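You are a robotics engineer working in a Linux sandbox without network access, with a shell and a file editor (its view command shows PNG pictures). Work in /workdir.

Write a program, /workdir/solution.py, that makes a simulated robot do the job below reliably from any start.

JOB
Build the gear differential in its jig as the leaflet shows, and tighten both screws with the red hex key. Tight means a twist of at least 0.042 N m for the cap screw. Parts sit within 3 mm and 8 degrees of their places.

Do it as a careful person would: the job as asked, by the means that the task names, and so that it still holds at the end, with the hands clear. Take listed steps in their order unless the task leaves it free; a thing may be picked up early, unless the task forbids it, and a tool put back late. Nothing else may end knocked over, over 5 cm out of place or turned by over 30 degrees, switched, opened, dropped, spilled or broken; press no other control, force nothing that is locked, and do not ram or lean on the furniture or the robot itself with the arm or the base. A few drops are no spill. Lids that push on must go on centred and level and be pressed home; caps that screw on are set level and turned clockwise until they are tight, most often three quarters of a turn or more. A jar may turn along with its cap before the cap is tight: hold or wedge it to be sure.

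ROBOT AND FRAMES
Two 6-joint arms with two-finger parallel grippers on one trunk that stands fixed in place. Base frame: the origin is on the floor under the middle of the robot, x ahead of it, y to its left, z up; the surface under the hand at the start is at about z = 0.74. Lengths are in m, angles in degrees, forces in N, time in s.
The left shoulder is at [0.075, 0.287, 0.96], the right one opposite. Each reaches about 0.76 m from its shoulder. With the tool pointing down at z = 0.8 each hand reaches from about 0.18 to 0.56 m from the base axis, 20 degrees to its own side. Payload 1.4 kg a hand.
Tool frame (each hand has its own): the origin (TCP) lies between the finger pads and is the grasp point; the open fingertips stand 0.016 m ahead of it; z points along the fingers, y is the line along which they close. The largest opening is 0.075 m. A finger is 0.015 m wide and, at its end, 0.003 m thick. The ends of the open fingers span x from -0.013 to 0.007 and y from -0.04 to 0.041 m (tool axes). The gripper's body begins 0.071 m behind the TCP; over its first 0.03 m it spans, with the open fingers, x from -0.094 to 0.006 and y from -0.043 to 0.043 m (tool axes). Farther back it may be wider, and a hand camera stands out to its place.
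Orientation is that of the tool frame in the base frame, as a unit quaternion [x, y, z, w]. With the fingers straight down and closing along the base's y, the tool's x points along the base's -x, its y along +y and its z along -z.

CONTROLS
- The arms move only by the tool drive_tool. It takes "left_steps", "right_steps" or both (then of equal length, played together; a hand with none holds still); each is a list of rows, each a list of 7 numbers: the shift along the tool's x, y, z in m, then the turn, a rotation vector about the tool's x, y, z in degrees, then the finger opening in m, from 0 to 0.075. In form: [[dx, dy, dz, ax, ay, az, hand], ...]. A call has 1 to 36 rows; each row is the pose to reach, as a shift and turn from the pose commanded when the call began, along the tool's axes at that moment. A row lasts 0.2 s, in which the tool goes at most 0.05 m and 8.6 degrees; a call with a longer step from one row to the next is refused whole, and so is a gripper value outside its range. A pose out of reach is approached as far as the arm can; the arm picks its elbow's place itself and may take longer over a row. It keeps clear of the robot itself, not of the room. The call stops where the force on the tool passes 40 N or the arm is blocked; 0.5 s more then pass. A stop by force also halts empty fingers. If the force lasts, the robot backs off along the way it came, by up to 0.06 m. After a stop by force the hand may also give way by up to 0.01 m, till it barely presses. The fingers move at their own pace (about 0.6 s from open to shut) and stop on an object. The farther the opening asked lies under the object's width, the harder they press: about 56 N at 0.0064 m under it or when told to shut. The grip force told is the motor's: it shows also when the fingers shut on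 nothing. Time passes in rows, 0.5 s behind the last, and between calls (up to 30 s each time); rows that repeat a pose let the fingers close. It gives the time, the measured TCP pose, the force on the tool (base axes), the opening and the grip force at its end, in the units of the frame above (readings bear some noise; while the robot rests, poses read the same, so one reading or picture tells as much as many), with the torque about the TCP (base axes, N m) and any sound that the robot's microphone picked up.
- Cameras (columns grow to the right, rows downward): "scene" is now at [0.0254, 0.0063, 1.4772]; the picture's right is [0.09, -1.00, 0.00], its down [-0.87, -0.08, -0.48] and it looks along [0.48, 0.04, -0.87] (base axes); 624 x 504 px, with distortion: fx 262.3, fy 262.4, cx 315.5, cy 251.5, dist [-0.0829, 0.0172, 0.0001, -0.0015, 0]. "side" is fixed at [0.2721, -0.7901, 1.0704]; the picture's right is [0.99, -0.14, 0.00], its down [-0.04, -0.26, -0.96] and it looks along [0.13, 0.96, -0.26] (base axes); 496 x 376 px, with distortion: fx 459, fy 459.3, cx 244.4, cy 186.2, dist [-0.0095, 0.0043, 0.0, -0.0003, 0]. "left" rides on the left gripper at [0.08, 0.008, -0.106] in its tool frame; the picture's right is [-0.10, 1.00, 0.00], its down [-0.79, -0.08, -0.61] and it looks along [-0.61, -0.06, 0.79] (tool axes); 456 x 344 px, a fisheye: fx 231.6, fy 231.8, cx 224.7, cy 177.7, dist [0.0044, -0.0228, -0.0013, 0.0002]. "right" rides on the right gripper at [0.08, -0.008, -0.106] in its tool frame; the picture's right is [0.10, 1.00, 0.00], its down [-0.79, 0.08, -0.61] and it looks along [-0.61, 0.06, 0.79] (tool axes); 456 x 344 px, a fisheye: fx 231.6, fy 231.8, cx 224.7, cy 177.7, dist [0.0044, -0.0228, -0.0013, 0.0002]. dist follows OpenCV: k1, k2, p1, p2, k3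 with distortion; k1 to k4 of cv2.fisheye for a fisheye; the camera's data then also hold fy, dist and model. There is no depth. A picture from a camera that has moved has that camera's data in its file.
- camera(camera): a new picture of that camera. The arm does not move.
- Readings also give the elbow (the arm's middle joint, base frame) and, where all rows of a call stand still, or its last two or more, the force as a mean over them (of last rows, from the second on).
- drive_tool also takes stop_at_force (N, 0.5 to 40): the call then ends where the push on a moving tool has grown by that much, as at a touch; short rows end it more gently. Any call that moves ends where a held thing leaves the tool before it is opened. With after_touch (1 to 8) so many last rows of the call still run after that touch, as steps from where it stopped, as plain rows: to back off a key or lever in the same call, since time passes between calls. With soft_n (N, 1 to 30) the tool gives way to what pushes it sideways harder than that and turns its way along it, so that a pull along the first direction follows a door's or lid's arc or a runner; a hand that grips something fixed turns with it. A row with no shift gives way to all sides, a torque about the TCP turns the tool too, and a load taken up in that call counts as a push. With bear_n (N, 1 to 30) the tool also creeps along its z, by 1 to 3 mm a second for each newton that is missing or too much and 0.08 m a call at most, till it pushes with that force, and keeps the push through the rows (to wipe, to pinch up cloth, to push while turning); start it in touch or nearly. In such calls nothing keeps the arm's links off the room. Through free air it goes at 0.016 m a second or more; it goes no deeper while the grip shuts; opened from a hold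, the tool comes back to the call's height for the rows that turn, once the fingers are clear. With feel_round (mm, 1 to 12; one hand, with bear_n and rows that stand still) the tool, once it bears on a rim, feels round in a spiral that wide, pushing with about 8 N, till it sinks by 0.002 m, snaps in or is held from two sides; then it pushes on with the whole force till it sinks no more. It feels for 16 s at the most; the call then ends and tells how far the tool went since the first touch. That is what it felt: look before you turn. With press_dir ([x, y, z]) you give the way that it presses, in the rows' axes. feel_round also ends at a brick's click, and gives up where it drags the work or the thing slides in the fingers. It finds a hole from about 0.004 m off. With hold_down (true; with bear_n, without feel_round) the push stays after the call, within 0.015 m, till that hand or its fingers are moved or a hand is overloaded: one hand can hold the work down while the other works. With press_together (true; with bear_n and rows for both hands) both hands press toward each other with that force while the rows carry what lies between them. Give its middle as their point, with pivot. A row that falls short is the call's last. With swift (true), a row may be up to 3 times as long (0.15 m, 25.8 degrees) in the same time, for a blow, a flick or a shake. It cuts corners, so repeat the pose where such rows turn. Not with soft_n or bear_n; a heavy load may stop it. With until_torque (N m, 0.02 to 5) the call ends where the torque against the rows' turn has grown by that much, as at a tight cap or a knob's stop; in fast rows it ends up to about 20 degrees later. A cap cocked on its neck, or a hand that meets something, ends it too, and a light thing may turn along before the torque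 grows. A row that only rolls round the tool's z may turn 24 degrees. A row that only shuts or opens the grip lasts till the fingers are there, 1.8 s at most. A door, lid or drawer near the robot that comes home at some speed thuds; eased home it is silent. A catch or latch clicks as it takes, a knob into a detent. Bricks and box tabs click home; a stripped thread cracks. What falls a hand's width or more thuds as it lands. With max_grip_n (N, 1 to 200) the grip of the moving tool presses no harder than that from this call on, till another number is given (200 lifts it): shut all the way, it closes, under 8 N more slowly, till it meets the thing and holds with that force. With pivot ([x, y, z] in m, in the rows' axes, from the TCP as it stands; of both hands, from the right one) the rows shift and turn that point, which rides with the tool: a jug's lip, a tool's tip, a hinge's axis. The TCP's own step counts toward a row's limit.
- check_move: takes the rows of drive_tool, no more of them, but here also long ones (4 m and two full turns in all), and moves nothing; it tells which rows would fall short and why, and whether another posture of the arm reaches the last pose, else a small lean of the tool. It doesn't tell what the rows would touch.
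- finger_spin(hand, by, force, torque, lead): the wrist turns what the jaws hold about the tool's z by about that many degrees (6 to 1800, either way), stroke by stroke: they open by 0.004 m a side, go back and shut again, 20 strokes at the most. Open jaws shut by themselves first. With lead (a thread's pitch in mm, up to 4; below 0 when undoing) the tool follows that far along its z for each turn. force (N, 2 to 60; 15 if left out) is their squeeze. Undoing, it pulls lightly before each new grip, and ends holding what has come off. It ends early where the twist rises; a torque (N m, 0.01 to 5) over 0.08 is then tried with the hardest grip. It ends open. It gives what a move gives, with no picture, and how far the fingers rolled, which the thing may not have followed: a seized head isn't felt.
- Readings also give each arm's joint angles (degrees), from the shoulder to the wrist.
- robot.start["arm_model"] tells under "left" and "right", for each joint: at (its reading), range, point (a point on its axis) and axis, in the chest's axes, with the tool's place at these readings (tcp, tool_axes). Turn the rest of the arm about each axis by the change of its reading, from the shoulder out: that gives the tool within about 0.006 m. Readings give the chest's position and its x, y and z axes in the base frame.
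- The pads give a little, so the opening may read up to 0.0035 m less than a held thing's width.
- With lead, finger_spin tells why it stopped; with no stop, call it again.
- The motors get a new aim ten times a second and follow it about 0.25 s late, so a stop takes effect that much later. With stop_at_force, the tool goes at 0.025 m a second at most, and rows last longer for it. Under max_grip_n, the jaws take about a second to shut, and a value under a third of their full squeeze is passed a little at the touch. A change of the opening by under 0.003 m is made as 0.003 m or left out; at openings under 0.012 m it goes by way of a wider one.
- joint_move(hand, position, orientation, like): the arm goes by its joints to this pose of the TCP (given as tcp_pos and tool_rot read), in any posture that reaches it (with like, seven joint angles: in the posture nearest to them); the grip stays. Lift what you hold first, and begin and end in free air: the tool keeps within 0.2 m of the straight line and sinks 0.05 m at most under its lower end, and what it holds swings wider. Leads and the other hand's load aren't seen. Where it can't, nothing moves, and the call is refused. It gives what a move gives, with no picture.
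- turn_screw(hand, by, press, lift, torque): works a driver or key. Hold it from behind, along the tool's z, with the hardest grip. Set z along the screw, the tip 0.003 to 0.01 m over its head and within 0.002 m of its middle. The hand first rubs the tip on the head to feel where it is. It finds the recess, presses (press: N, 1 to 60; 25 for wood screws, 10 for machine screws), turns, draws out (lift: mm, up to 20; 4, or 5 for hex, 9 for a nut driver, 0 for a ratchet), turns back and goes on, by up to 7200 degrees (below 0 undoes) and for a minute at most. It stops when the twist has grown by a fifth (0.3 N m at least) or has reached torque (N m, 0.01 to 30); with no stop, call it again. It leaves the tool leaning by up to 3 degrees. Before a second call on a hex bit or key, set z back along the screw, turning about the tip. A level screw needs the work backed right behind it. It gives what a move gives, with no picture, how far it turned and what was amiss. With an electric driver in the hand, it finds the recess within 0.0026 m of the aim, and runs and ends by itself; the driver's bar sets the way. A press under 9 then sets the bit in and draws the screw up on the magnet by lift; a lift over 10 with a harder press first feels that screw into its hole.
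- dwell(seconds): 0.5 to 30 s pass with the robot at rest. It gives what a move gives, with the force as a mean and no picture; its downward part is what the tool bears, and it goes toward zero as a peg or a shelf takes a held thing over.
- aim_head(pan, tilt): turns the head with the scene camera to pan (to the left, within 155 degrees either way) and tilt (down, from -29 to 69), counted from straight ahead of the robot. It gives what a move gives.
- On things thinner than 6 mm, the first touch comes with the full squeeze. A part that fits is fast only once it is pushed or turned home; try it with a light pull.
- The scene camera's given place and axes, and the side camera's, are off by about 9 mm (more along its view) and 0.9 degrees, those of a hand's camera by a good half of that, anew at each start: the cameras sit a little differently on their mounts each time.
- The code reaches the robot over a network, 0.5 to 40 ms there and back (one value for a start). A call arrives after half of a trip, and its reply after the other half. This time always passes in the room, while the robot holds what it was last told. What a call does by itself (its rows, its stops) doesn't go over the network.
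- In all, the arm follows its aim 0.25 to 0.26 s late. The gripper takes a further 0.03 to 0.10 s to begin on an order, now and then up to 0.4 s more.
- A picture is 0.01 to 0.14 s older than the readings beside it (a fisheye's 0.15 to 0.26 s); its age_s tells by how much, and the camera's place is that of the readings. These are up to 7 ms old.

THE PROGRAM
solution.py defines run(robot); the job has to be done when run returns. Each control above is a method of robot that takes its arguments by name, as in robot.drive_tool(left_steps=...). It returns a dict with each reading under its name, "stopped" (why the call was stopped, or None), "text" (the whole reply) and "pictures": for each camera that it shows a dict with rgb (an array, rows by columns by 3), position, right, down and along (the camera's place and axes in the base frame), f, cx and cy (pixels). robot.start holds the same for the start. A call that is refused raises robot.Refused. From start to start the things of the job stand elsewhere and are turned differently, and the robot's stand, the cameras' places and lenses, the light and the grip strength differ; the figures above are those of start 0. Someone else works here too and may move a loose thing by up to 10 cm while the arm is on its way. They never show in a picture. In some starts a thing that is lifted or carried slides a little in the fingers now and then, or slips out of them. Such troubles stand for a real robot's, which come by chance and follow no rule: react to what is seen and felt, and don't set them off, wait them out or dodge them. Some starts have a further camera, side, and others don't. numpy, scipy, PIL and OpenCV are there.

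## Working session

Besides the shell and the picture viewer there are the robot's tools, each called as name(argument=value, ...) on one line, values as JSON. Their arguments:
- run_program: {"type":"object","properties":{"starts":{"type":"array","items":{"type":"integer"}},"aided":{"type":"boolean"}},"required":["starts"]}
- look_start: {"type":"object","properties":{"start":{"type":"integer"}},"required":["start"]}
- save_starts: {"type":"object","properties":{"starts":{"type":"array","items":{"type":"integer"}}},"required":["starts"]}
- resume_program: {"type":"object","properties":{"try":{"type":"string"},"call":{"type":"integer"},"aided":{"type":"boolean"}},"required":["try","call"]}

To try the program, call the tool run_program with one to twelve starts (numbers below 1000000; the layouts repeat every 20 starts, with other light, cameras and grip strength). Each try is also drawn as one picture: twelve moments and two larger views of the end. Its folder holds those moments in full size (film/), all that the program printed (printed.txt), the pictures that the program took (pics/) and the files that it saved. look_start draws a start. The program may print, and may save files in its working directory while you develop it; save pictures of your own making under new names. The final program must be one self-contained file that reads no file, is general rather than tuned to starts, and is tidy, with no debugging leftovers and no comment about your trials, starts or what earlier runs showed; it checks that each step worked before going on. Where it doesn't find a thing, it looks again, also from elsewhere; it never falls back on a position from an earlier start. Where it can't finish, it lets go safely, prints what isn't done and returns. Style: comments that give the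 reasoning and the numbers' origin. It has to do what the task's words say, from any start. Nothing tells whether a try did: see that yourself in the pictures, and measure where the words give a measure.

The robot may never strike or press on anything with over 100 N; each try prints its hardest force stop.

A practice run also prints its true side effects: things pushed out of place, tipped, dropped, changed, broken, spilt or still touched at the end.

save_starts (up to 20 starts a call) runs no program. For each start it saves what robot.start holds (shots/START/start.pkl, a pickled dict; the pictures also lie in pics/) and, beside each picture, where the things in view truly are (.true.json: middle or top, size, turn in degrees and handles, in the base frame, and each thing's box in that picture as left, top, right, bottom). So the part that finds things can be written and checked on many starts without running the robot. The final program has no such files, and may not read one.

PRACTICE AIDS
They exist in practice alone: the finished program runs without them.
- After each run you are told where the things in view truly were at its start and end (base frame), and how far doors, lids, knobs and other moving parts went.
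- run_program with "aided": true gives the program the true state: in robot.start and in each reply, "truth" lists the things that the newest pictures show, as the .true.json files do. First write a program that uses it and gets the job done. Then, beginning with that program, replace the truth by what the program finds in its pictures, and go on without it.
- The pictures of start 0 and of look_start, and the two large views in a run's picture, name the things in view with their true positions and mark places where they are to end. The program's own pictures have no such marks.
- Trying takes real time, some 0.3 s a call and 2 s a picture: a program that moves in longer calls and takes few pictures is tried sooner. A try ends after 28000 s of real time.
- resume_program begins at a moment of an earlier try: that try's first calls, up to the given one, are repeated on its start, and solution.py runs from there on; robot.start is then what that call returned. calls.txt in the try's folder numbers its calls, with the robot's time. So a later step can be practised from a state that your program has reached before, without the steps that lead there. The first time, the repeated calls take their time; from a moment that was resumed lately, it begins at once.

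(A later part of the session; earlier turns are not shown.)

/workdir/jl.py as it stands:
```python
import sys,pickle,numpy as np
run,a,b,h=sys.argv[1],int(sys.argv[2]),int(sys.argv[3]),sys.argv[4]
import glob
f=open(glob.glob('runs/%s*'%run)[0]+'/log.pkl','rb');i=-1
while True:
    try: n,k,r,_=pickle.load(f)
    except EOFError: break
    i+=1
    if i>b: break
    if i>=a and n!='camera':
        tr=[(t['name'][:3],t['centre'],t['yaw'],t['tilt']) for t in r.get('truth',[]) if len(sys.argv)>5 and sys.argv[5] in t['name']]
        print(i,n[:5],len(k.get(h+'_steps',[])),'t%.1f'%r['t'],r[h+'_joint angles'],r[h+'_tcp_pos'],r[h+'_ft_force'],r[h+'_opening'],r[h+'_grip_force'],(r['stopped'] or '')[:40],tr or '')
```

```bash
cd /workdir; cat > sq.sh <<'EOF'
# sq.sh run from to : compact log between two markers
awk -v a="$2" -v b="$3" 'index($0,a){f=1} f&&index($0,b)&&!index($0,a){print; exit} f' runs/$1*/out.txt | grep -vE "^ look|settle|^$|rest " | tr '\n' '~' | sed -E 's/~ (touch|down)/ \1/g; s/~   (twist|stirred|pushed)/ \1/g' | tr '~' '\n' | sed -E 's/ +/ /g; s/np\.(int|float)64//g; s/(0\.[0-9]{2})[0-9]{5,}/\1/g' | cut -c1-${4:-190}
EOF
bash sq.sh 036_start84 "CHECKPOINT case" "XXXX" | head -70
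```

```text
=== CHECKPOINT case call 106 t 220.9 real 520 cpu 84 MB 292
 spot sun [477. 317. 768.] 0.67
 spot sun [495. 335. 746.] 0.17
 spot sun [495. 299. 746.] 0.13
 spot sun [459. 335. 746.] 0.04
 THING lower sun found 1.02 [465. 320.1 758.9] tilt 0 yaw -1 | truth [ 1. -0.1 0.1] tilt 0 yaw -108
plan lower sun left 2.22 [ 3. 30. 116. 8. 3. 7.] [-37. 56. 57. 41. -2. -3.] 0.044 lean 25 [ 0. 0. 11.5] to [520. -34. 783.] tilt 0
gripped 0.0264 [-0.1 -0.7 0.4 -0.4 -0.2 -0. ]
in hand 0.0264 [-0.3 0.4 0.6 0.1 0.8 -0.1]
 watch 0.34 0.49 [ 2. -1.2 0.2 -4.4 -8. 0. ] None 
 watch 0.31 0.44 [ 2. -1.2 0.1 -4.2 -7.9 -0.1] None 
 hover 0 [ 0.6 -0.4 34.1 0.2 -0.5 0.1] touch [-1. 0.9 25.6 0.6 0.1 0.1] down [ 0.5 0.1 23.8 0.2 -0.2 0.1] [0.5 0.4 0.5]
 home [ 0.5 0.1 23.8 0.2 -0.2 0. ] [0.5 0.4 0.5]
 inspect 0: 0.35 [-0.3 0.7 -0.7 -3.5 -3.6 0. ] off [-2.2 1. -0.8]
 inspect 4: 0.40 [-0.4 0.7 0.5 -5.1 -5.1 0. ] off [-2.8 1.6 0.4]
 inspect 9: 0.42 [-0.6 2.4 2.2 -1.4 -9. 0. ] off [-4.3 2. 2. ]
 inspect 14: 0.12 [ 0.1 0.1 13.8 1.1 -0.3 0. ] off [-0.7 -1. 13.8]
 inspect 19: 0.13 [-0.4 0.8 14.3 1.7 0.2 -0. ] off [-1. -0.6 14.3]
 inspect 24: 0.18 [-3. -0.7 30.8 0. 11.9 -0. ] off [ 0.2 -1.6 30.4]
 inspect 29: 0.22 [-3.7 3.5 36. 10.3 8.3 -0. ] off [-1.7 -0.7 35.5]
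 THING lower sun placed [504.8 -30.5 777.1] tilt 0 yaw -30 | truth [ 0.2 0.5 -0.1] tilt 0 yaw -136
the lower sun does not sit right; trying again
 spot sun [ 465. -182. 746.] 0.25
 spot sun [ 459. -155. 784.] 0.18
 spot sun [537. 4. 776.] 0.11
 spot sun [ 441. -173. 776.] 0.1
 spot sun [ 481. -218. 746.] 0.36
 spot sun [550. 163. 746.] 0.23
 spot sun [ 568. -185. 755.] 0.21
 spot sun [565. 142. 746.] 0.1
 BOARD MOVED flange board [ 2.313 -0.606 0.691 0.028 0.017 0.586]
 spot sun [ 481. -218. 746.] 0.41
 spot sun [553. 148. 755.] 0.35
 spot sun [ 571. -179. 746.] 0.29
 spot sun [562. 172. 755.] 0.23
the lower sun was not found; trying again
 spot sun [ 462. -176. 755.] 0.2
 spot sun [540. 4. 776.] 0.08
 spot sun [ 456. -149. 784.] 0.07
 spot sun [489. -83. 755.] 0.07
 spot sun [ 481. -218. 746.] 0.41
 spot sun [550. 163. 746.] 0.28
 spot sun [ 568. -185. 755.] 0.21
 spot sun [559. 139. 755.] 0.14
 relocate 0.51 0.91
 spot sun [ 481. -218. 746.] 0.45
 spot sun [ 577. -182. 746.] 0.36
 spot sun [547. 163. 755.] 0.35
 spot sun [574. 169. 746.] 0.19
the lower sun was not found; trying again
 spot sun [ 462. -176. 755.] 0.23
 spot sun [537. 4. 776.] 0.09
 spot sun [ 459. -149. 784.] 0.08
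 spot sun [561. 13. 746.] 0.07
 spot sun [ 481. -224. 755.] 0.4
 spot sun [550. 163. 746.] 0.23
 spot sun [ 568. -185. 755.] 0.19
 spot sun [ 451. -230. 755.] 0.14
 spot sun [ 481. -218. 746.] 0.43
 spot sun [547. 166. 755.] 0.39
 spot sun [ 580. -182. 746.] 0.38
 spot sun [559. 142. 755.] 0.23
Stopped, as the lower sun was not found. Not done: lower sun, cross, upper sun, gasket, ring, first screw, second screw, first screw tight, second screw tight, key back, bearing, cup
```

```bash
cd /workdir; bash sq.sh 036_start81 "CHECKPOINT gasket" "CHECKPOINT first screw" | head -90
```

```text
=== CHECKPOINT gasket call 329 t 543.0 real 1134 cpu 134 MB 292
 spot ring [ 441. -148. 746.] 0.57
 spot ring [ 426. -115. 746.] 0.48
 THING ring found 1.02 [ 460.8 -131. 749.5] tilt 1 yaw 12 | truth [ 0.2 -1. 0.5] tilt 0 yaw 102
plan ring right 0.56 [ 26. 55. 73. 53. -3. -45.] [ 48. 52. 63. 65. -3. -11.] 0.035 lean 0 [ 0. 0. 11.] to [337. 22. 808.] tilt 0
gripped 0.0192 [ 0. 0.1 1.2 0.7 0.2 -0.3]
in hand 0.0192 [-0.4 -0.3 1.3 0.7 1.5 -0.6]
 [350 drive_tool] stopped in row 7 (right hand): the held thing left the tool; the commanded pose is now the measured one | right joints allow a turn about the tool's z of: [150.0, -90.0]
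stopped in row 7 (right hand): the held thing left the tool; the commanded pose is now the measured one; trying again
 spot ring [395. -57. 755.] 0.5
 spot ring [416. -87. 746.] 0.47
 spot ring [431. -54. 746.] 0.21
 spot ring [359. 21. 763.] 0.09
 THING ring found 0.91 [427.5 -70. 753.2] tilt 11 yaw 26 | truth [-0.5 -0. 1.8] tilt 9 yaw 116
 spot ring [414. -84. 755.] 0.55
 spot ring [390. -57. 746.] 0.49
 THING ring found 0.91 [427.5 -69.5 753.8] tilt 12 yaw 25 | truth [-0.5 -0.5 1.2] tilt 9 yaw 116
plan ring right 0.72 [28. 57. 69. 65. 4. 94.] [ 50. 49. 67. 63. -3. -39.] 0.035 lean 0 [ 0. -0. 11.] to [336. 22. 808.] tilt 0
 relocate 0.51 0.7
gripped 0.019 [ 0.2 0.6 0.4 -0.2 -0.2 0.5]
 relocate 0.53 0.52
in hand 0.019 [-1.2 -0.4 0.5 -0.7 2.6 0.2]
 hover 0 [ 0.6 0.5 35.3 0.2 0. 0.4] touch [-1.2 -2.6 23.3 -1. 1.1 0.3] down [-0.4 -0.7 24.3 -0.2 0.2 -0.5] [ 0.1 -1.1 -0.8]
 hover 0 [ 0.7 0.5 7. 0.2 -0.1 0.1] touch [-0.7 -1.1 -1.6 -0.4 0.5 0. ] down [ 0.2 -0.8 -0.8 -0.2 0.3 -0.1] [2.8 2. 2.6]
 home [ 0.2 -0.8 -0.8 0. 0.4 89.9] [2.8 2. 2.6]
 inspect 0: 0.69 [-0.1 0. -0.3 -1.5 1.7 -0.5] off [-0.3 0.4 -0.8]
 THING ring placed [355.2 20.2 818.3] tilt 1 yaw 89 | truth [-0.2 -0.2 0.7] tilt 0 yaw -91
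=== CHECKPOINT ring call 413 t 686.7 real 1402 cpu 161 MB 292
 spot screw [ 273. -257. 761.] 0.53
 spot screw [ 279. -269. 746.] 0.05
 THING first screw found 1.11 [ 293.4 -258.6 754.7] tilt 0 yaw 0 | truth [-0.4 -0.4 2.3] tilt 0 yaw -130
plan first screw right 0.8 [ -1. 18. 138. 25. -2. 60.] [ 52. 54. 59. 67. -3. -36.] 0.023 lean 0 [ 0. 0. 13.] to [337. 44. 806.] tilt 0
gripped 0.0053 [-0.1 -0.5 0.7 -0.8 -0.1 -0.2]
 watch 0.68 0.86 [ 0.7 -1. 0.7 -4.1 -2.7 0. ] ((357), (0.84)) SLIP
in hand 0.0053 [ 1.5 0.2 -0.1 -0.5 -4.1 -0.2]
 [432 drive_tool] stopped in row 6 (right hand): the held thing left the tool; the commanded pose is now the measured one | right joints allow a turn about the tool's z of: [70.0, -180.0] ; 
stopped in row 6 (right hand): the held thing left the tool; the commanded pose is now the measured one; trying again
 spot screw [ 289. -235. 746.] 0.3
 THING first screw found 0.91 [ 309.4 -237.2 747.8] tilt 11 yaw 1 | truth [-0.4 0.2 9.2] tilt 180 yaw 145 BAD
 spot screw [ 289. -235. 753.] 0.44
 spot screw [ 277. -226. 769.] 0.14
 spot screw [ 289. -250. 769.] 0.11
 spot screw [ 289. -220. 746.] 0.11
 THING first screw found 0.65 [ 304.4 -237.1 745.8] tilt 33 yaw 0 | truth [ 4.6 0.1 11.2] tilt 180 yaw 145 BAD
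no grip on the first screw; trying again
 spot screw [ 287. -235. 753.] 0.6
 spot screw [ 287. -220. 746.] 0.18
 spot screw [ 275. -229. 769.] 0.14
 spot screw [ 290. -250. 769.] 0.08
 THING first screw found 0.79 [ 308.4 -231.1 746.7] tilt 53 yaw -1 | truth [ 0.6 -5.9 10.3] tilt 180 yaw 145 BAD
plan first screw right 5.96 [ -4. 22. 138. 24. -40. -92.] [ 60. 52. 67. 66. 11. -73.] 0.023 lean 15 [ 3.5 0. 15.1] to [337. 44. 806.] tilt 0
gripped 0.0053 [ 1.5 0.9 1.7 -0.4 0.1 0.4]
in hand 0.0053 [ 1.8 -0. 0.8 -0. -0.4 0.1]
 watch 0.12 0.26 [-0.8 0.8 1.2 0.2 0.2 -0. ] None 
 watch 0.12 0.64 [ 0.4 -0.2 14.9 -22.8 -22.5 0.2] ((2897), (0.77)) SLIP
glide off left [-0.277 1.55 -2.42 1.382 0.05 -0.556] None t: 871.1
 observed [ 0.1 -0.4 0.4 0.3 0.4 -0. ] at point [ 0.1 -0.4 0.4]
 hover 0 [ 0.3 0.8 12. -0.1 -0.1 2.8] touch [-0.6 1. 11. -0.2 0. 2.9] down [-0. 1.2 11.5 0. -0.1 -0.4] [1.6 0.1 6. ]
 observed [ 0. -0. 0. 0.1 0.1 -0. ] at point [ 0. -0. 0.]
 hover 1 [ 0.8 0.8 12.2 0.5 -0.4 2.9] touch [ 0.2 0.4 11. 0.4 -0.3 3. ] down [ 0.1 1.3 11.4 0.2 -0.2 -0.2] [0.2 0. 5.1]
 hover 2 [ 1.2 0.8 12.2 0. -0.1 0.4] touch [ 1.6 0.1 11.4 -0. -0. 0.3] down [ 1.7 0.4 11.6 0.1 -0.1 -0.5] [ 0.3 -0.5 6.5]
 hover 3 [ 0.3 0.2 12.4 0.1 0.3 -0.2] touch [ 0.3 -0.3 11.3 0. 0.4 -0.2] down [-0.2 1.1 11.7 0.3 0.1 -0.1] [0.3 1.1 6.3]
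 hover 4 [ 0.4 1.6 12.4 0.6 -0.3 2.4] touch [ 0.2 1.1 11.3 0.4 -0.2 2.4] down [-0.3 2.1 11.7 0.4 -0.1 -0.3] [0.5 0.5 5.3]
 hover 5 [ 0.5 -0.2 12.3 -0. -0.2 3.7] touch [ 0.1 -0.4 10.9 -0.2 -0.1 3.7] down [ 0.5 -0.2 11.6 -0. -0.1 -0.3] [1.2 0. 6.2]
 hover 6 [ 0.1 0.7 12.1 0.4 0.5 2.3] touch [-0.7 0.7 11. 0.3 0.6 2.4] down [-0.4 1.6 11.5 0.2 0.2 -0.6] [0.8 0. 6.2]
 hover 7 [ 1. 0.3 12.3 0. -0.2 1.2] touch [ 0.6 0.4 11.5 -0. -0.1 1.2] down [ 1.1 0.6 11.6 0.2 0.1 -0.3] [0.6 1.6 6. ]
 observed [-0.3 0.4 -0.3 -0. -0.6 0. ] at point [-0.3 0.4 -0.3]
 hover 8 [ 1.2 2. 11.8 0.2 -0.2 -0.7] touch [ 1.5 1.5 10.9 0.1 -0.2 -0.7] down [ 1.8 2.1 11.3 0.3 -0.3 -0.2] [ 0.4 -0.1 5.1]
 hover 9 [ 0.1 -0.8 11.8 0.6 0.4 1.1] touch [-0.1 -1.4 10.9 0.5 0.5 1. ] down [-0.3 -0.2 11.2 0. -0. -0.3] [0.7 1.4 7.2]
 hover 10 [-0.2 1.9 13.3 0.3 -0.6 3.1] touch [-1.3 1.5 11. 0. -0.4 3.2] down [-0.7 2. 11.2 -0. -0.2 -0.3] [1.1 1.2 5.9]
 hover 11 [ 1.2 -0.9 12.1 -0.2 -0.2 -0.1] touch [ 0.2 -1.2 9.7 -0.5 -0.1 -0. ] down [ 1.1 -1.2 10.2 -0.1 0.1 -0.2] [0.9 0.4 4.9]
 hover 12 [-0.1 -0.5 11.1 0.7 -0.2 2.5] touch [ 0.1 -1. 10. 0.6 -0.2 2.4] down [-0.2 -0.6 10.1 0.1 -0.3 -0.3] [-0.7 -1.2 3.5]
 hover 13 [ 2.3 0.5 11.8 0.2 -0.2 2.8] touch [ 2.3 -0.1 10.7 0.2 -0.2 2.8] down [ 2.3 0.5 11.3 0.1 -0.1 -0.2] [1.4 1.4 4.9]
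the first screw does not go in; trying again
 set down [ 1.1 1.3 1.3 0.4 -0.2 0. ]
 spot screw [251. 81. 746.] 0.55
 spot screw [257. 93. 769.] 0.08
 spot screw [236. 81. 769.] 0.04
plan first screw right 0.82 [ 63. 60. 62. 62. -6. -41.] [ 52. 54. 59. 67. -3. -36.] 0.023 lean 0 [ 0. -0. 13.] to [337. 45. 806.] tilt 0
gripped 0.0017 [ 0.4 -0.2 -0.7 0.1 0.3 -0.3]
SKIPPED ('first screw',) the grip on the first screw failed
=== CHECKPOINT first screw call 692 t 1167.7 real 2378 cpu 244 MB 292
```

```bash
cd /workdir; bash sq.sh 036_start82 "CHECKPOINT bearing" "XXX" 200| grep -v " spot " | head -60; grep -c "left the tool;.*trying\|slipped out" runs/03[1-6]*/out.txt | grep -v ":0"
```

```text
=== CHECKPOINT bearing call 1064 t 1845.1 real 3917 cpu 241 MB 292
 THING cup found 0.53 [235.8 177. 747.7] tilt 92 yaw 88 | truth [0.2 0. 0.3] tilt 88 yaw -96
no grip on the cup; trying again
 THING cup found 0.48 [235.1 181.2 750.5] tilt 93 yaw -116 | truth [ 0.9 -4.2 -2.5] tilt 88 yaw -96 BAD
no grip on the cup; trying again
 THING cup found 0.52 [235.9 181. 750. ] tilt 93 yaw 85 | truth [ 0.1 -4. -2. ] tilt 88 yaw -96 BAD
plan cup left 5.92 [-22. 37. 121. 42. 13. -14.] [-51. 23. 150. -65. -5. -3.] 0.032 lean 70 [-3. 0. 12.4] to [355. -23. 829.] tilt 0
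gripped 0.0146 [-0.1 -0.3 0.7 0.6 0.1 -0.2]
 watch 0.20 0.48 [ 0.3 -0.3 -3.5 -0.4 -4.3 0.7] ((408), (0.57)) SLIP
in hand 0.0146 [-1. 0.5 3. 0.6 -4.8 0.3]
 watch 0.49 0.66 [ 1.6 -1.4 0.5 -2.5 -2.7 -0. ] ((194), (0.81)) SLIP
 observed [ 0.2 -0.3 0.1 -1.1 -1.4 0.1] at point [ 0.2 -0.3 0.1]
 hover 0 [ 0.4 -0.2 15.2 -1.1 -1. -0.2] touch [-1. 0.2 12.2 -0.7 -0.6 -0.2] down [ 1.7 -2.4 12.4 -1. -1. -0.1] [-0.5 0.2 1.3] twist [ 1.9 -4.8 11.3 -0.7 -0.6 34.8] [0.8 0.9 3.5] twist [ 2.6 -2.3 11.9 
 observed [-0.5 0.2 -0.2 1.5 0.4 0.1] at point [-0.5 0.2 -0.2]
 hover 1 [ 0.3 -0.4 15.6 0. 0.5 0.4] touch [-0.5 0.5 12.1 0.4 0.9 0.4] down [ 2.7 -2.8 12.3 -0.8 -1.1 -0.2] [0.1 0.6 1.9] twist [ 0.7 -6. 11.7 -1.3 -0.5 34.7] [1. 1.5 4.5] twist [ 1.9 -1.8 11.9 -1. -0
 hover 2 [ 0.8 0. 15. -1. -0.5 0. ] touch [-0.3 0.5 12.1 -0.8 -0.1 -0. ] down [ 1.4 -2. 12.4 -1. -1.1 -0.3] [-0.3 0.9 1.2] twist [ 2.8 -2.1 11.2 -0.6 -0.7 34.9] [0.3 1.2 4.4] twist [ 4.8 -0.9 12.1 -0.
 watch 0.66 0.81 [ 0.7 -0.7 -0. -0.8 -0.5 0. ] None 
 hover 3 [-0.4 -0.6 14.6 -0.9 -0.1 0.6] touch [-0.9 -0.2 11.9 -0.6 0.2 0.6] down [ 2.3 -3.9 12.3 -1.2 -1.2 -0.2] [ 0. -0.3 0.3] twist [ 1.4 -6.5 11.7 -1.4 -0.7 35.1] [1.8 1.9 4.2] twist [ 3.5 -2.2 12.
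 watch 0.63 0.79 [ 1. -0.9 -0. 0.1 0.2 -0. ] ((178), (0.55)) SLIP
 observed [-1.5 1.3 -0.5 0.3 -0.3 0. ] at point [-1.5 1.3 -0.5]
 hover 4 [ 0.4 0.2 13.5 -0.7 -0.4 0.7] touch [-0.2 0.5 11.7 -0.6 -0.1 0.6] down [ 1.9 -2.2 12.1 -0.9 -1. -0.3] [0.2 0.9 1.7] twist [ 2.9 -2.9 11.2 -0.9 -0.7 35.1] [1. 1. 4.1] twist [ 3.8 -0.6 12. -1. 
 hover 5 [ 0.5 -1.1 13.5 -1.1 -0.7 0.5] touch [ 0.4 -0.5 11.4 -0.9 -0.5 0.5] down [ 2.4 -3.4 12.2 -0.8 -1. -0.1] [-0.1 0.4 -0.5] twist [ 3.1 -2.5 11.4 -0.9 -0.6 35.2] [2.1 1.9 3.5] twist [ 3.4 -1.3 12
 watch 0.62 0.79 [ 1.1 -0.9 0.1 -0.5 -0.6 0. ] ((139), (0.71)) SLIP
 observed [-0.8 0.8 -0.3 0.6 0.1 -0.1] at point [-0.8 0.8 -0.3]
 hover 6 [-0.2 -0.2 13.7 -0.3 -0.5 0.6] touch [-1.1 0.1 11.7 -0.1 -0.2 0.5] down [ 1.8 -1.5 12.2 -0.9 -1. -0.1] [-0.9 0.9 1.5] twist [ 1.5 -3.6 11.6 -1.3 -0.4 34.9] [1.2 1.2 3.5] twist [ 2.2 -1.1 11.9
 hover 7 [ 1.1 -0.8 16. -0.6 -0.6 -0.1] touch [ 0.3 -0.2 11.8 -0.2 -0.3 -0.1] down [ 2.6 -3.1 12.3 -1.1 -0.9 -0.1] [-0.6 1. 1.1] twist [ 2. -1.7 11.4 -0.7 -0.4 35.1] [2.1 1.5 3.1] twist [ 3.7 0.1 12. 
 observed [-0.4 0.2 -0.2 0.1 0.9 0.1] at point [-0.4 0.2 -0.2]
 hover 8 [ 1.1 0.3 15.7 -0. 0.1 -0.7] touch [ 0.1 0.9 11.8 0.3 0.5 -0.6] down [ 2.7 -2. 12.2 -1.2 -0.8 -0.2] [0.3 0.3 1.7] twist [ 1. -1.6 11.5 -0.7 -0.6 35.2] [0.5 2. 3.2] twist [ 3.7 0.1 12. -0.6 -1
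 watch 0.65 0.77 [ 0.9 -0.9 0.2 -0.2 -0.3 0. ] None 
 hover 9 [-0.4 -1.6 14.7 -0.4 -1. -1.7] touch [-1.6 -1.6 12.1 -0.1 -0.8 -1.8] down [ 1.4 -3.2 12.7 -1.2 -1. -0. ] [-1.4 0.2 0.9] twist [ 0.3 -7.1 11.7 -1.4 -0.5 34.6] [-0.1 0.6 4.5] twist [ 2.4 -2.3 1
 watch 0.66 0.79 [ 0.8 -0.8 0.1 0.1 0.4 -0. ] None 
 hover 10 [ 0.1 0.8 13.4 -0.9 -0.5 0.1] touch [-0.5 1.2 12.1 -0.7 -0.2 0.1] down [ 2.3 -1.3 12.5 -1.1 -1.2 -0. ] [-0.4 0.5 0. ] twist [ 1.8 -1.7 11.5 -0.9 -0.5 35.2] [0.1 1.4 3.9] twist [ 3.4 1. 12.3 
 watch 0.61 0.71 [ 1.1 -1. 0.1 0.1 0.1 -0. ] None 
 watch 0.50 0.60 [ 0.9 -0.9 0. -0.9 -0.7 0. ] None 
 hover 11 [ 1.3 -1.5 14.3 -0.5 -0.4 -0.5] touch [ 1.3 -0.8 12. -0.4 -0.2 -0.6] down [ 4.2 -4.4 12.6 -1.4 -1.1 0.1] [ 0.7 0. -0.4] twist [ 5.4 -4.8 11.2 -1.1 -0.8 35.1] [1.9 1.2 2. ] twist [ 3.3 -5.2 1
 watch 0.56 0.73 [ 1. -0.8 -0.1 -0.4 -0.1 0. ] ((250), (0.576)) SLIP
 watch 0.52 0.68 [ 1.2 -1.1 0.5 -1.3 -1.1 0. ] ((194), (0.78)) SLIP
 observed [-0.6 0.4 -0.1 -0.3 0. 0.1] at point [-0.6 0.4 -0.1]
 hover 12 [-0.9 -0.4 14.6 -0.1 -0.6 -0.4] touch [-1.3 0. 12. 0.1 -0.3 -0.4] down [ 1.6 -3.5 12.5 -1.3 -1.2 -0.1] [0.5 0.3 1.5] twist [ 0.4 -6.2 11.9 -1.5 -0.3 34.5] [0.7 0.1 3.9] twist [ 0.9 -1. 12. -
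 hover 13 [ 1.9 -0.6 14.6 -0.6 -0.3 0.1] touch [ 1. -0.3 11.9 -0.3 -0. 0.1] down [ 4.3 -3.6 12.2 -1.3 -1. 0. ] [-0.5 -0.5 1.5] twist [ 4.8 -3.6 11.3 -1. -0.7 35.2] [0.3 1.5 4.4] twist [ 5.5 -2.4 12.1 
the cup does not go in; trying again
 relocate 0.47 0.47
 set down [-3.6 0.2 -2.4 0.2 0.6 -0.1]
 THING cup found 0.58 [231.6 181.7 748.2] tilt 95 yaw 95 | truth [ 0.4 0.3 -0.2] tilt 88 yaw -94 BAD
 THING cup found 0.74 [232. 181.5 746.9] tilt 89 yaw 78 | truth [-0. 0.5 1.1] tilt 88 yaw -94
 THING cup found 0.51 [232.3 181.7 747.7] tilt 96 yaw 84 | truth [-0.3 0.3 0.3] tilt 88 yaw -94 BAD
plan cup right 8.44 [ 60. 77. 35. 70. -19. 68.] [ 65. 30. 144. -59. 64. 27.] 0.032 lean 80 [ 0. 0. 12.4] to [354. -24. 829.] tilt 0
 relocate 0.47 0.47
 relocate 0.17 0.94
gripped 0.0146 [ 0.6 -0.1 1. 0.2 -1. -0.4]
 relocate 0.47 0.86
in hand 0.0146 [0.6 0.1 1.5 0.2 1.3 0.5]
 hover 0 [ 0.4 0.7 15. -0.2 -0.1 -0.5] touch [ 1.1 0.1 12.3 -0.1 -0.4 -0.8] down [ 3.1 2.7 12.8 2. -1.4 -1. ] [-0.6 0. 2.6]
Stopped, as the right arm can't reach there. Not done: cup
 set down [ 0.4 0.2 -0.6 0.1 -0.1 0.1]
runs/033_start66/out.txt:1
runs/036_start81/out.txt:2
```

```bash
cd /workdir; echo == 92; bash sq.sh 036_start92 "CHECKPOINT bearing" "XXX" 260| grep -v " spot " | head -30; echo == 99;  bash sq.sh 036_start99 "CHECKPOINT bearing" "XXX" 200| grep -v " spot " | head -30; echo == 86; bash sq.sh 036_start86 "CHECKPOINT second screw tight" "XXX" 200| grep -v " spot " | head -20
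```

```text
== 92
=== CHECKPOINT bearing call 973 t 1742.0 real 3668 cpu 212 MB 293
 THING cup found 0.81 [459.9 238.2 750.8] tilt 0 yaw 159 | truth [0.1 0.8 0.2] tilt 0 yaw -111
plan cup left 1.87 [ -9. 37. 110. 14. -2. -3.] [-48. 50. 63. 48. -1. -1.] 0.032 lean 20 [ 0. 0. 10.] to [409. -66. 829.] tilt 0
 [987 drive_tool] stopped in row 3 (left hand): the force on the tool passed its limit at 40 N (the readings are from after the | left joints allow a turn about the tool's z of: [120.0, -120.0] ; stops so far: 1, the hardest at 40 N
stopped in row 3 (left hand): the force on the tool passed its limit at 40 N (the readings are from after the stop); the commanded pose is now the measured one; trying again
 THING cup found 0.79 [459.9 238.2 750.5] tilt 0 yaw -21 | truth [0.1 0.8 0.5] tilt 0 yaw -111
plan cup left 1.98 [ -8. 38. 108. 17. 9. 27.] [-48. 50. 63. 48. -1. -1.] 0.032 lean 20 [ 0. -0. 10.] to [409. -66. 829.] tilt 0
gripped 0.0144 [ 0.3 0.2 0.6 0.2 0.4 -0.5]
in hand 0.0144 [ 0.3 0.2 0.5 0.8 -0.4 -1.4]
 hover 0 [ 0.2 -0.7 15.6 -0.4 0.5 0.3] touch [-1. 1. 7.6 0.3 1.1 0.4] down [ 0.1 0.2 1. 0.2 0.2 -0.2] [ 0. -0.2 -1.5]
 home [ 0.3 -0. 0.3 0.1 0.2 0. ] [-0.9 0.8 2.4] pushed [-0.9 1.4 -2.7 0.4 0.6 0. ] [ 0.2 2.6 15.8]
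 inspect 0: 0.61 [-0.3 0. 0. 0.3 1.1 -0.5] off [ 0.1 -0.3 -0. ]
 THING cup placed [404.9 -79.7 839.9] tilt 0 yaw -32 | truth [0.1 0.7 0.1] tilt 0 yaw -122
=== CHECKPOINT cup call 1039 t 1862.6 real 3861 cpu 239 MB 293
== 99
=== CHECKPOINT bearing call 1542 t 2392.3 real 4874 cpu 257 MB 292
 THING cup found 0.54 [305.4 166.2 750.2] tilt 84 yaw -7 | truth [-1.4 -0.2 -2.2] tilt 88 yaw -17
plan cup right 5.05 [ 64. 45. 101. -10. -5. -23.] [ 33. 57. 69. 60. -47. 72.] 0.032 lean 45 [ 3. 0. 12.4] to [368. 63. 829.] tilt 0
gripped 0.0146 [-0.3 -0.9 1.1 1.6 -0.9 -0.2]
 watch 0.41 0.76 [-0. -0.1 -0.5 4.6 -0.7 0.3] ((1640), (0.52)) 
in hand 0.0146 [-0.2 -0.3 1.5 -0.7 2.6 0.1]
 watch 0.36 0.84 [-0.2 0.4 -0.4 -4.4 -3.6 -0.3] ((1960), (0.68)) SLIP
 watch 0.58 0.85 [ 0.3 0. 0.7 0.3 0.9 -0.2] ((473), (0.61)) SLIP
 observed [ 0.1 -0.4 1.6 0.3 0. -0.1] at point [ 0.1 -0.4 1.6]
 hover 0 [ 0.8 0.1 14.6 -0.1 -0.4 0.1] touch [ 0.2 -1. 8.8 -0.6 -0.5 0.2] down [-1. -1. 3.1 -0. -0.4 0. ] [-2.9 -0.4 0. ]
 home [ 1.3 1.3 0.9 0.3 -0.5 -0. ] [2.9 0. 1.7] pushed [ 0.8 0.2 -5.3 -0.3 -0.7 0.3] [ 1. 1.4 14.3]
 inspect 0: 0.50 [ 0.9 1.9 -0.2 3.8 -1.6 0.4] off [ 0.2 1.1 -0.6]
 THING cup placed [355. 70.4 839.8] tilt 0 yaw -123 | truth [-0. 0.6 0.2] tilt 0 yaw 147
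=== CHECKPOINT cup call 1594 t 2514.4 real 5095 cpu 297 MB 292
== 86
=== CHECKPOINT second screw tight call 2461 t 3513.7 real 6965 cpu 303 MB 293
 watch 0.35 0.63 [ 1.2 8.2 0.5 6. -1.4 1.3] ((340), (0.53)) 
 watch 0.52 0.68 [ 0.8 8.5 0.6 6.2 -1. 1.1] ((266), (0.50)) 
 hover 0 [ 1.2 0.2 37.5 0.2 0.4 -0.9] touch [-1.6 0.1 30.1 0.2 1.5 -1.1] down [-0.6 0.3 30.8 0.3 0.3 -0.2] [ 1.6 -0.7 0.8]
glide off right [-0.037 -1.698 -0.306 -0.489 -2.606 0.577] None t: 3539.4
 home [ 6.3 8.8 29.5 3. -1.5 0.3] [-2.4 -0.5 6. ]
 inspect 0: 0.14 [-1.7 -0.8 -3.1 -1.1 1.8 -0.9] off [-0.2 0.1 -3.1]
 inspect 4: 0.14 [-4.5 -1.5 2.2 -2.2 6.9 -0.5] off [1.2 0.4 1.8]
 inspect 9: 0.16 [-2.1 -1.1 10.7 -2.6 4.3 -5.2] off [ 1.5 0.9 10.6]
 inspect 14: 0.15 [-6.2 0.5 15.5 0.9 7.9 -0.4] off [ 0.3 -0.2 15. ]
 inspect 19: 0.14 [-2.1 0.3 16.6 1.2 5. 0.7] off [ 2. -0.6 16.4]
 inspect 24: 0.16 [-1.2 -0. 22.3 -0.1 3.9 -1.1] off [ 1.9 0. 22.2]
 inspect 29: 0.14 [-0.7 -0.1 27.9 -0.2 2.7 -3.4] off [ 1.4 0.1 27.8]
 inspect 34: 0.14 [-1.7 -6.3 35.8 -9. 3.3 -2.3] off [ 1.2 1. 35.1]
 THING key placed [ 510.6 -150.3 795. ] tilt 0 yaw 87 | truth [ 71.4 165.3 -48. ] tilt 90 yaw 84 BAD
 THING key found 0.87 [582.5 13.6 749.6] tilt 93 yaw 83 | truth [-0.5 1.4 -2.6] tilt 90 yaw 84
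the key has fallen off; trying again
 THING key found 0.87 [583.1 14.8 748.5] tilt 93 yaw 83 | truth [-1.1 0.2 -1.5] tilt 90 yaw 84
no grip on the key; trying again
 THING key found 0.75 [583.4 14.9 748.7] tilt 94 yaw 83 | truth [-1.4 0.1 -1.7] tilt 90 yaw 84
```

```bash
cd /workdir; python3 jl.py 036_start92 982 990 left | cut -c1-170; awk '/CHECKPOINT bearing/{f=1} f' runs/036_start92/out.txt | head -20 | cut -c1-150; ls runs/036_start82/v | awk '$1>"1064"' | tr '\n' ' ' | cut -c1-400; cat src/i_stock.py
```

```text
983 drive 7 t1768.9 [9.4, 33.6, 0.0, 109.9, 17.3, 92.3, 3.1] [0.4533, 0.2391, 0.7773] [0.5, 0.3, 0.8] 0.0328 0.0  
985 drive 8 t1771.2 [9.5, 36.5, 0.0, 109.7, 14.0, 92.8, 3.6] [0.4583, 0.2383, 0.7609] [0.2, -0.4, 0.0] 0.0328 0.1  
987 drive 3 t1772.4 [9.5, 37.2, 0.0, 109.7, 14.0, 92.6, 3.4] [0.4559, 0.2392, 0.7564] [-1.4, 1.2, 3.2] 0.0328 0.0 stopped in row 3 (left hand): the force  
988 joint 0 t1773.2 [9.5, 37.2, 0.0, 109.7, 14.0, 92.6, 3.4] [0.456, 0.2393, 0.7565] [-1.3, 0.0, 2.0] 0.0328 0.0  
989 drive 10 t1775.7 [9.5, 30.7, 0.0, 109.8, 20.3, 92.6, 3.4] [0.45, 0.2401, 0.795] [0.9, 0.5, 0.6] 0.0328 0.0  
990 drive 13 t1779.0 [13.2, 39.3, 0.0, 88.1, 46.4, 83.6, -48.7] [0.468, 0.2189, 0.8184] [-0.9, -0.2, 0.5] 0.0749 0.1  
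=== CHECKPOINT bearing call 973 t 1742.0 real 3668 cpu 212 MB 293
 look 976 left gear board 0.95|cup 0.49 [ 0.5 -1.3 -0.5  0.5 -0.1  0. ] v1.3 m3 
 look 978 left gear board 0.92|cup 0.66 [ 0.2  0.5 -0.9 -0.4 -0.4  0.3] v1.0 m1 
 look 980 left gear board 0.96|jig 0.94|cup 0.56 [-0.  -0.  -0.  -0.3 -0.2 -0.1] v0.8 m0 
   spot cup [462. 253. 746.] 0.62
   spot cup [444. 253. 767.] 0.11
   spot cup [453. 235. 767.] 0.05
     pose 0.58 0.58 -> 0.81 5 5.0 [462.  252.2 750.8] tilt 0 -> 0 rest -0.2
     pose 0.50 0.32 -> 0.25 5 5.0 [460.3 252.6 747.7] tilt 15 -> 13 rest -4.8
     pose 0.58 0.58 -> 0.81 5 5.0 [462.  252.2 750.8] tilt 15 -> 0 rest -0.2
     pose 0.35 0.33 -> 0.46 5 5.0 [464.2 252.9 752. ] tilt 45 -> 33 rest -1.5
  THING cup found 0.81 [459.9 238.2 750.8] tilt 0 yaw 159 | truth [0.1 0.8 0.2] tilt 0 yaw -111
plan cup left 1.87 [ -9.  37. 110.  14.  -2.  -3.] [-48.  50.  63.  48.  -1.  -1.] 0.032 lean 20 [ 0.  0. 10.] to [409. -66. 829.] tilt 0
 look 982 left gear board 0.98|jig 0.95|cup 0.35 [ 0.1  0.  -0.2  0.3 -0.2  0. ] v1.2 m0 
 look 984 left gear board 0.98|jig 0.90|cup 0.40 [ 1.   0.2 -0.6  0.7 -0.1  0.3] v0.8 m2 
  settle 0 [ 1.25  0.23  1.5   0.39 -0.37  0.36]
 look 986 left gear board 0.97|cup 0.33 [ 0.3 -0.1 -0.1  0.3  0.1  0.2] v0.8 m0 
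  [987 drive_tool] stopped in row 3 (left hand): the force on the tool passed its limit at 40 N (the readings are from after the  | left joints allow 
stopped in row 3 (left hand): the force on the tool passed its limit at 40 N (the readings are from after the stop); the commanded pose is now the mea
 look 991 left gear board 0.95|jig 0.75|cup 0.51 [-0.2  0.   0.2 -0.5  0.   0.1] v0.9 m0 
1064.pkl 1067.pkl 1069.pkl 1071.pkl 1074.pkl 1076.pkl 1078.pkl 1081.pkl 1083.pkl 1085.pkl 1087.pkl 1089.pkl 1092.pkl 1095.pkl 1099.pkl 1101.pkl 1103.pkl 1105.pkl 1106.pkl 1108.pkl 1109.pkl 1113.pkl 1124.pkl 1125.pkl 1127.pkl 1128.pkl 1133.pkl 1143.pkl 1147.pkl 1159.pkl 1164.pkl 1174.pkl 1175.pkl 1177.pkl 1178.pkl 1188.pkl 1197.pkl 1202.pkl 1215.pkl 1216.pkl 1218.pkl 1219.pkl 1229.pkl 1240.pkl 1249


# ---------------------------------------------------------------------------- keeping track of the parts

# Where each hand looks round its board, mirrored for the right one: offset (m), course, slope, distance.
SURVEY = ((0, -0.07, -10, 15, 0.27), (0.09, -0.05, -45, 25, 0.23), (-0.09, -0.05, -80, 15, 0.23),
          (-0.08, 0.09, 20, 5, 0.23), (0.07, 0.09, 50, 25, 0.23))
WIDER = ((0, -0.17, -60, 20, 0.22), (0.13, -0.17, -30, 25, 0.22), (-0.11, -0.14, -110, 15, 0.22), (0.14, 0.04, 0, 25, 0.2),
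         (0, 0.16, 70, 20, 0.22), (-0.12, 0.05, 80, 10, 0.2), (0, 0, 40, 20, 0.2))
PRESENT = 0.2  # share of its edges that a part shows at its place; where it is not, less than 0.11 seem to show


class Stock(Cell):
    """Finds the fixtures and the parts, and finds parts again that have been moved or dropped."""

    def __init__(self, robot):
        super().__init__(robot)
        self.table, self.last_seen, self.sightings = None, {}, {}

    def find_furniture(self):
        for hand in self.hands:
            self.park(hand)
        for pan, tilt in ((0, 60), (0, 52), (15, 66), (-15, 56)):
            self.left.call("aim_head", pan=pan, tilt=tilt)
            self.left.call("dwell", seconds=0.6)
            view = View(self.robot.camera(camera="scene")["pictures"]["scene"])
            view.balance()
            try:
                level(view, furniture(view)[1][1:])
                self.table, (jig, *boards), self.walls = furniture(view)
                break
            except Trouble as trouble:
                print(trouble)
        else:
            raise Trouble("the jig and the boards were not found")
        self.world.put(jig, spread(0.001, 0.001))
        for board in boards:
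            self.world.put(board, spread([4, 4, 0.1], [0.02, 0.02, 2]))
        # The jig sets the frame, so the head camera's error, some 12 mm and a degree, is now the arms'.
        common = np.zeros((len(self.world.P), 6))
        for hand in self.hands:
            start = self.world.slot[hand.name].start + 6
            common[start:start + 6] = np.block([[np.eye(3), np.cross(np.eye(3), hand.chain.base - jig.centre()).T],
                                                [np.zeros((3, 3)), np.eye(3)]])
        self.world.P += common @ spread([12, 12, 0], [0, 0, 1.5]) @ common.T

    def survey(self, stations):
        """Views over the table with both hands."""
        views = []
        for hand, side in ((self.left, 1), (self.right, -1)):
            board = max(MARKS[1:], key=lambda name: side * self.things[name].T[1, 3])
            self.park(self.other(hand))
            for x, y, course, slope, distance in stations:
                point = self.things[board].T[:3, 3] + [x, side * y, 0.008]
                views += self.behold(hand, point, side * course, slope, distance)
        self.park(self.right)
        # The first pictures were taken while the boards' places were still vague.
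        for view in views:
            before = view.T
            locate_camera(view, [self.things[name] for name in MARKS], self.walls, spread(2, 0.5))
            view.own, view.cache = [t.at(view.T @ inv(before) @ t.T) for t in view.own], {}
        return views

    def seek(self, names, views, *area):
        """Enters those of the named parts that the views show. Returns the merit of each that was found."""
        others = self.walls + [t for t in self.things.values() if t.name not in MARKS + tuple(names)]
        finder, merits = Finder(views, [self.things[name] for name in MARKS], others, self.table, *area), {}
        for kind in LOOKS:
            wanted = [name for name in KIND if name in names and KIND[name] == kind]
            found = finder.find(kind, len(wanted)) if wanted else []
            # Of the two suns, the one that is more head up goes in first.
            for name, (merit, thing, cov) in zip(wanted, sorted(found, key=lambda fit: -fit[1].T[2, 2])):
                name = wanted[-1] if kind == "sun" and thing.T[2, 2] < -0.5 and wanted[-1] not in merits and len(found) == 1 else name
                self.world.put(Thing(name, thing.shape, thing.T), cov + spread(0.5, 0.7))
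                merits[name], self.last_seen[name], self.sightings[name] = merit, thing.centre(), views
                dev_thing(self, name, "found %.2f" % merit)  #dev
        for view in views:
            view.cache = {}
        return merits

    def take_stock(self):
        self.find_furniture()
        views = []
        for stations in (SURVEY, WIDER):
            views += self.survey(stations)
            self.seek([name for name in KIND if name not in self.things], views)
            if len(self.things) == len(KIND):
                break

    def look_round(self, point, turns, slope, distance, *wanted, hand=None):
        """Views of a point with the given or the nearer hand, from bearings turned by `turns` from the arm's own."""
        hand = hand or min(self.hands, key=lambda h: norm(h.chain.base - point))
        course = bearing(hand.chain.base, point)
        if any(thing.name in SCREWS for thing in wanted) and point[2] > TABLE + 0.06:
            # On the dark ring a screw's head stands out only when it is seen outward, across the ring's edge.
            course, slope = bearing(self.things["ring"].centre(), point), 55
            hand = min(self.hands, key=lambda h: abs(wrap(bearing(h.chain.base, point) - course, 360)))
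        self.park(self.other(hand))
        return sum((self.behold(hand, point, course + turn, slope, distance, *wanted) for turn in turns), [])

    def hunt(self, name):
        """Looks for a part that is not at its place: nearby first, then all over the table."""
        self.world.forget(name)
        if name in self.last_seen:
            point = np.r_[self.last_seen[name][:2], TABLE + 0.01]
            views = self.look_round(point, (70, 25, -25, -70), 12, 0.25)
            if self.seek([name], views, point, 0.16).get(name, 0) > 0.6:
                return
            self.world.forget(name)
        views = []
        for stations in (SURVEY, WIDER):
            views += self.survey(stations)
            if self.seek([name], views):
                return
        raise Trouble(f"the {name} was not found")

    def study(self, name):
        """Finds a loose part's exact pose in close views."""
        for _ in range(3):
            if name not in self.things:
                self.hunt(name)
            thing = self.things[name]
            point = thing.centre()
            views = self.look_round(point, (-55, 55, 0), 25, 0.18, thing)
            score = max([view.scores.get(name) or 0 for view in views], default=0)
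            if score > PRESENT:
                older = [view for view in self.sightings.get(name, ()) if view.usable(view.project(point))]
                views += sorted(older, key=lambda view: norm(view.T[:3, 3] - point))[:2]
            # The search by silhouette knows only parts that lie low, not those on the assembly.
            if lowest(thing) < TABLE + 0.024 and self.seek([name], views, point, 0.018) or score > 2 * PRESENT:
                return self.things[name]
            self.world.forget(name)
        raise Trouble(f"the {name} can't be made out")
```

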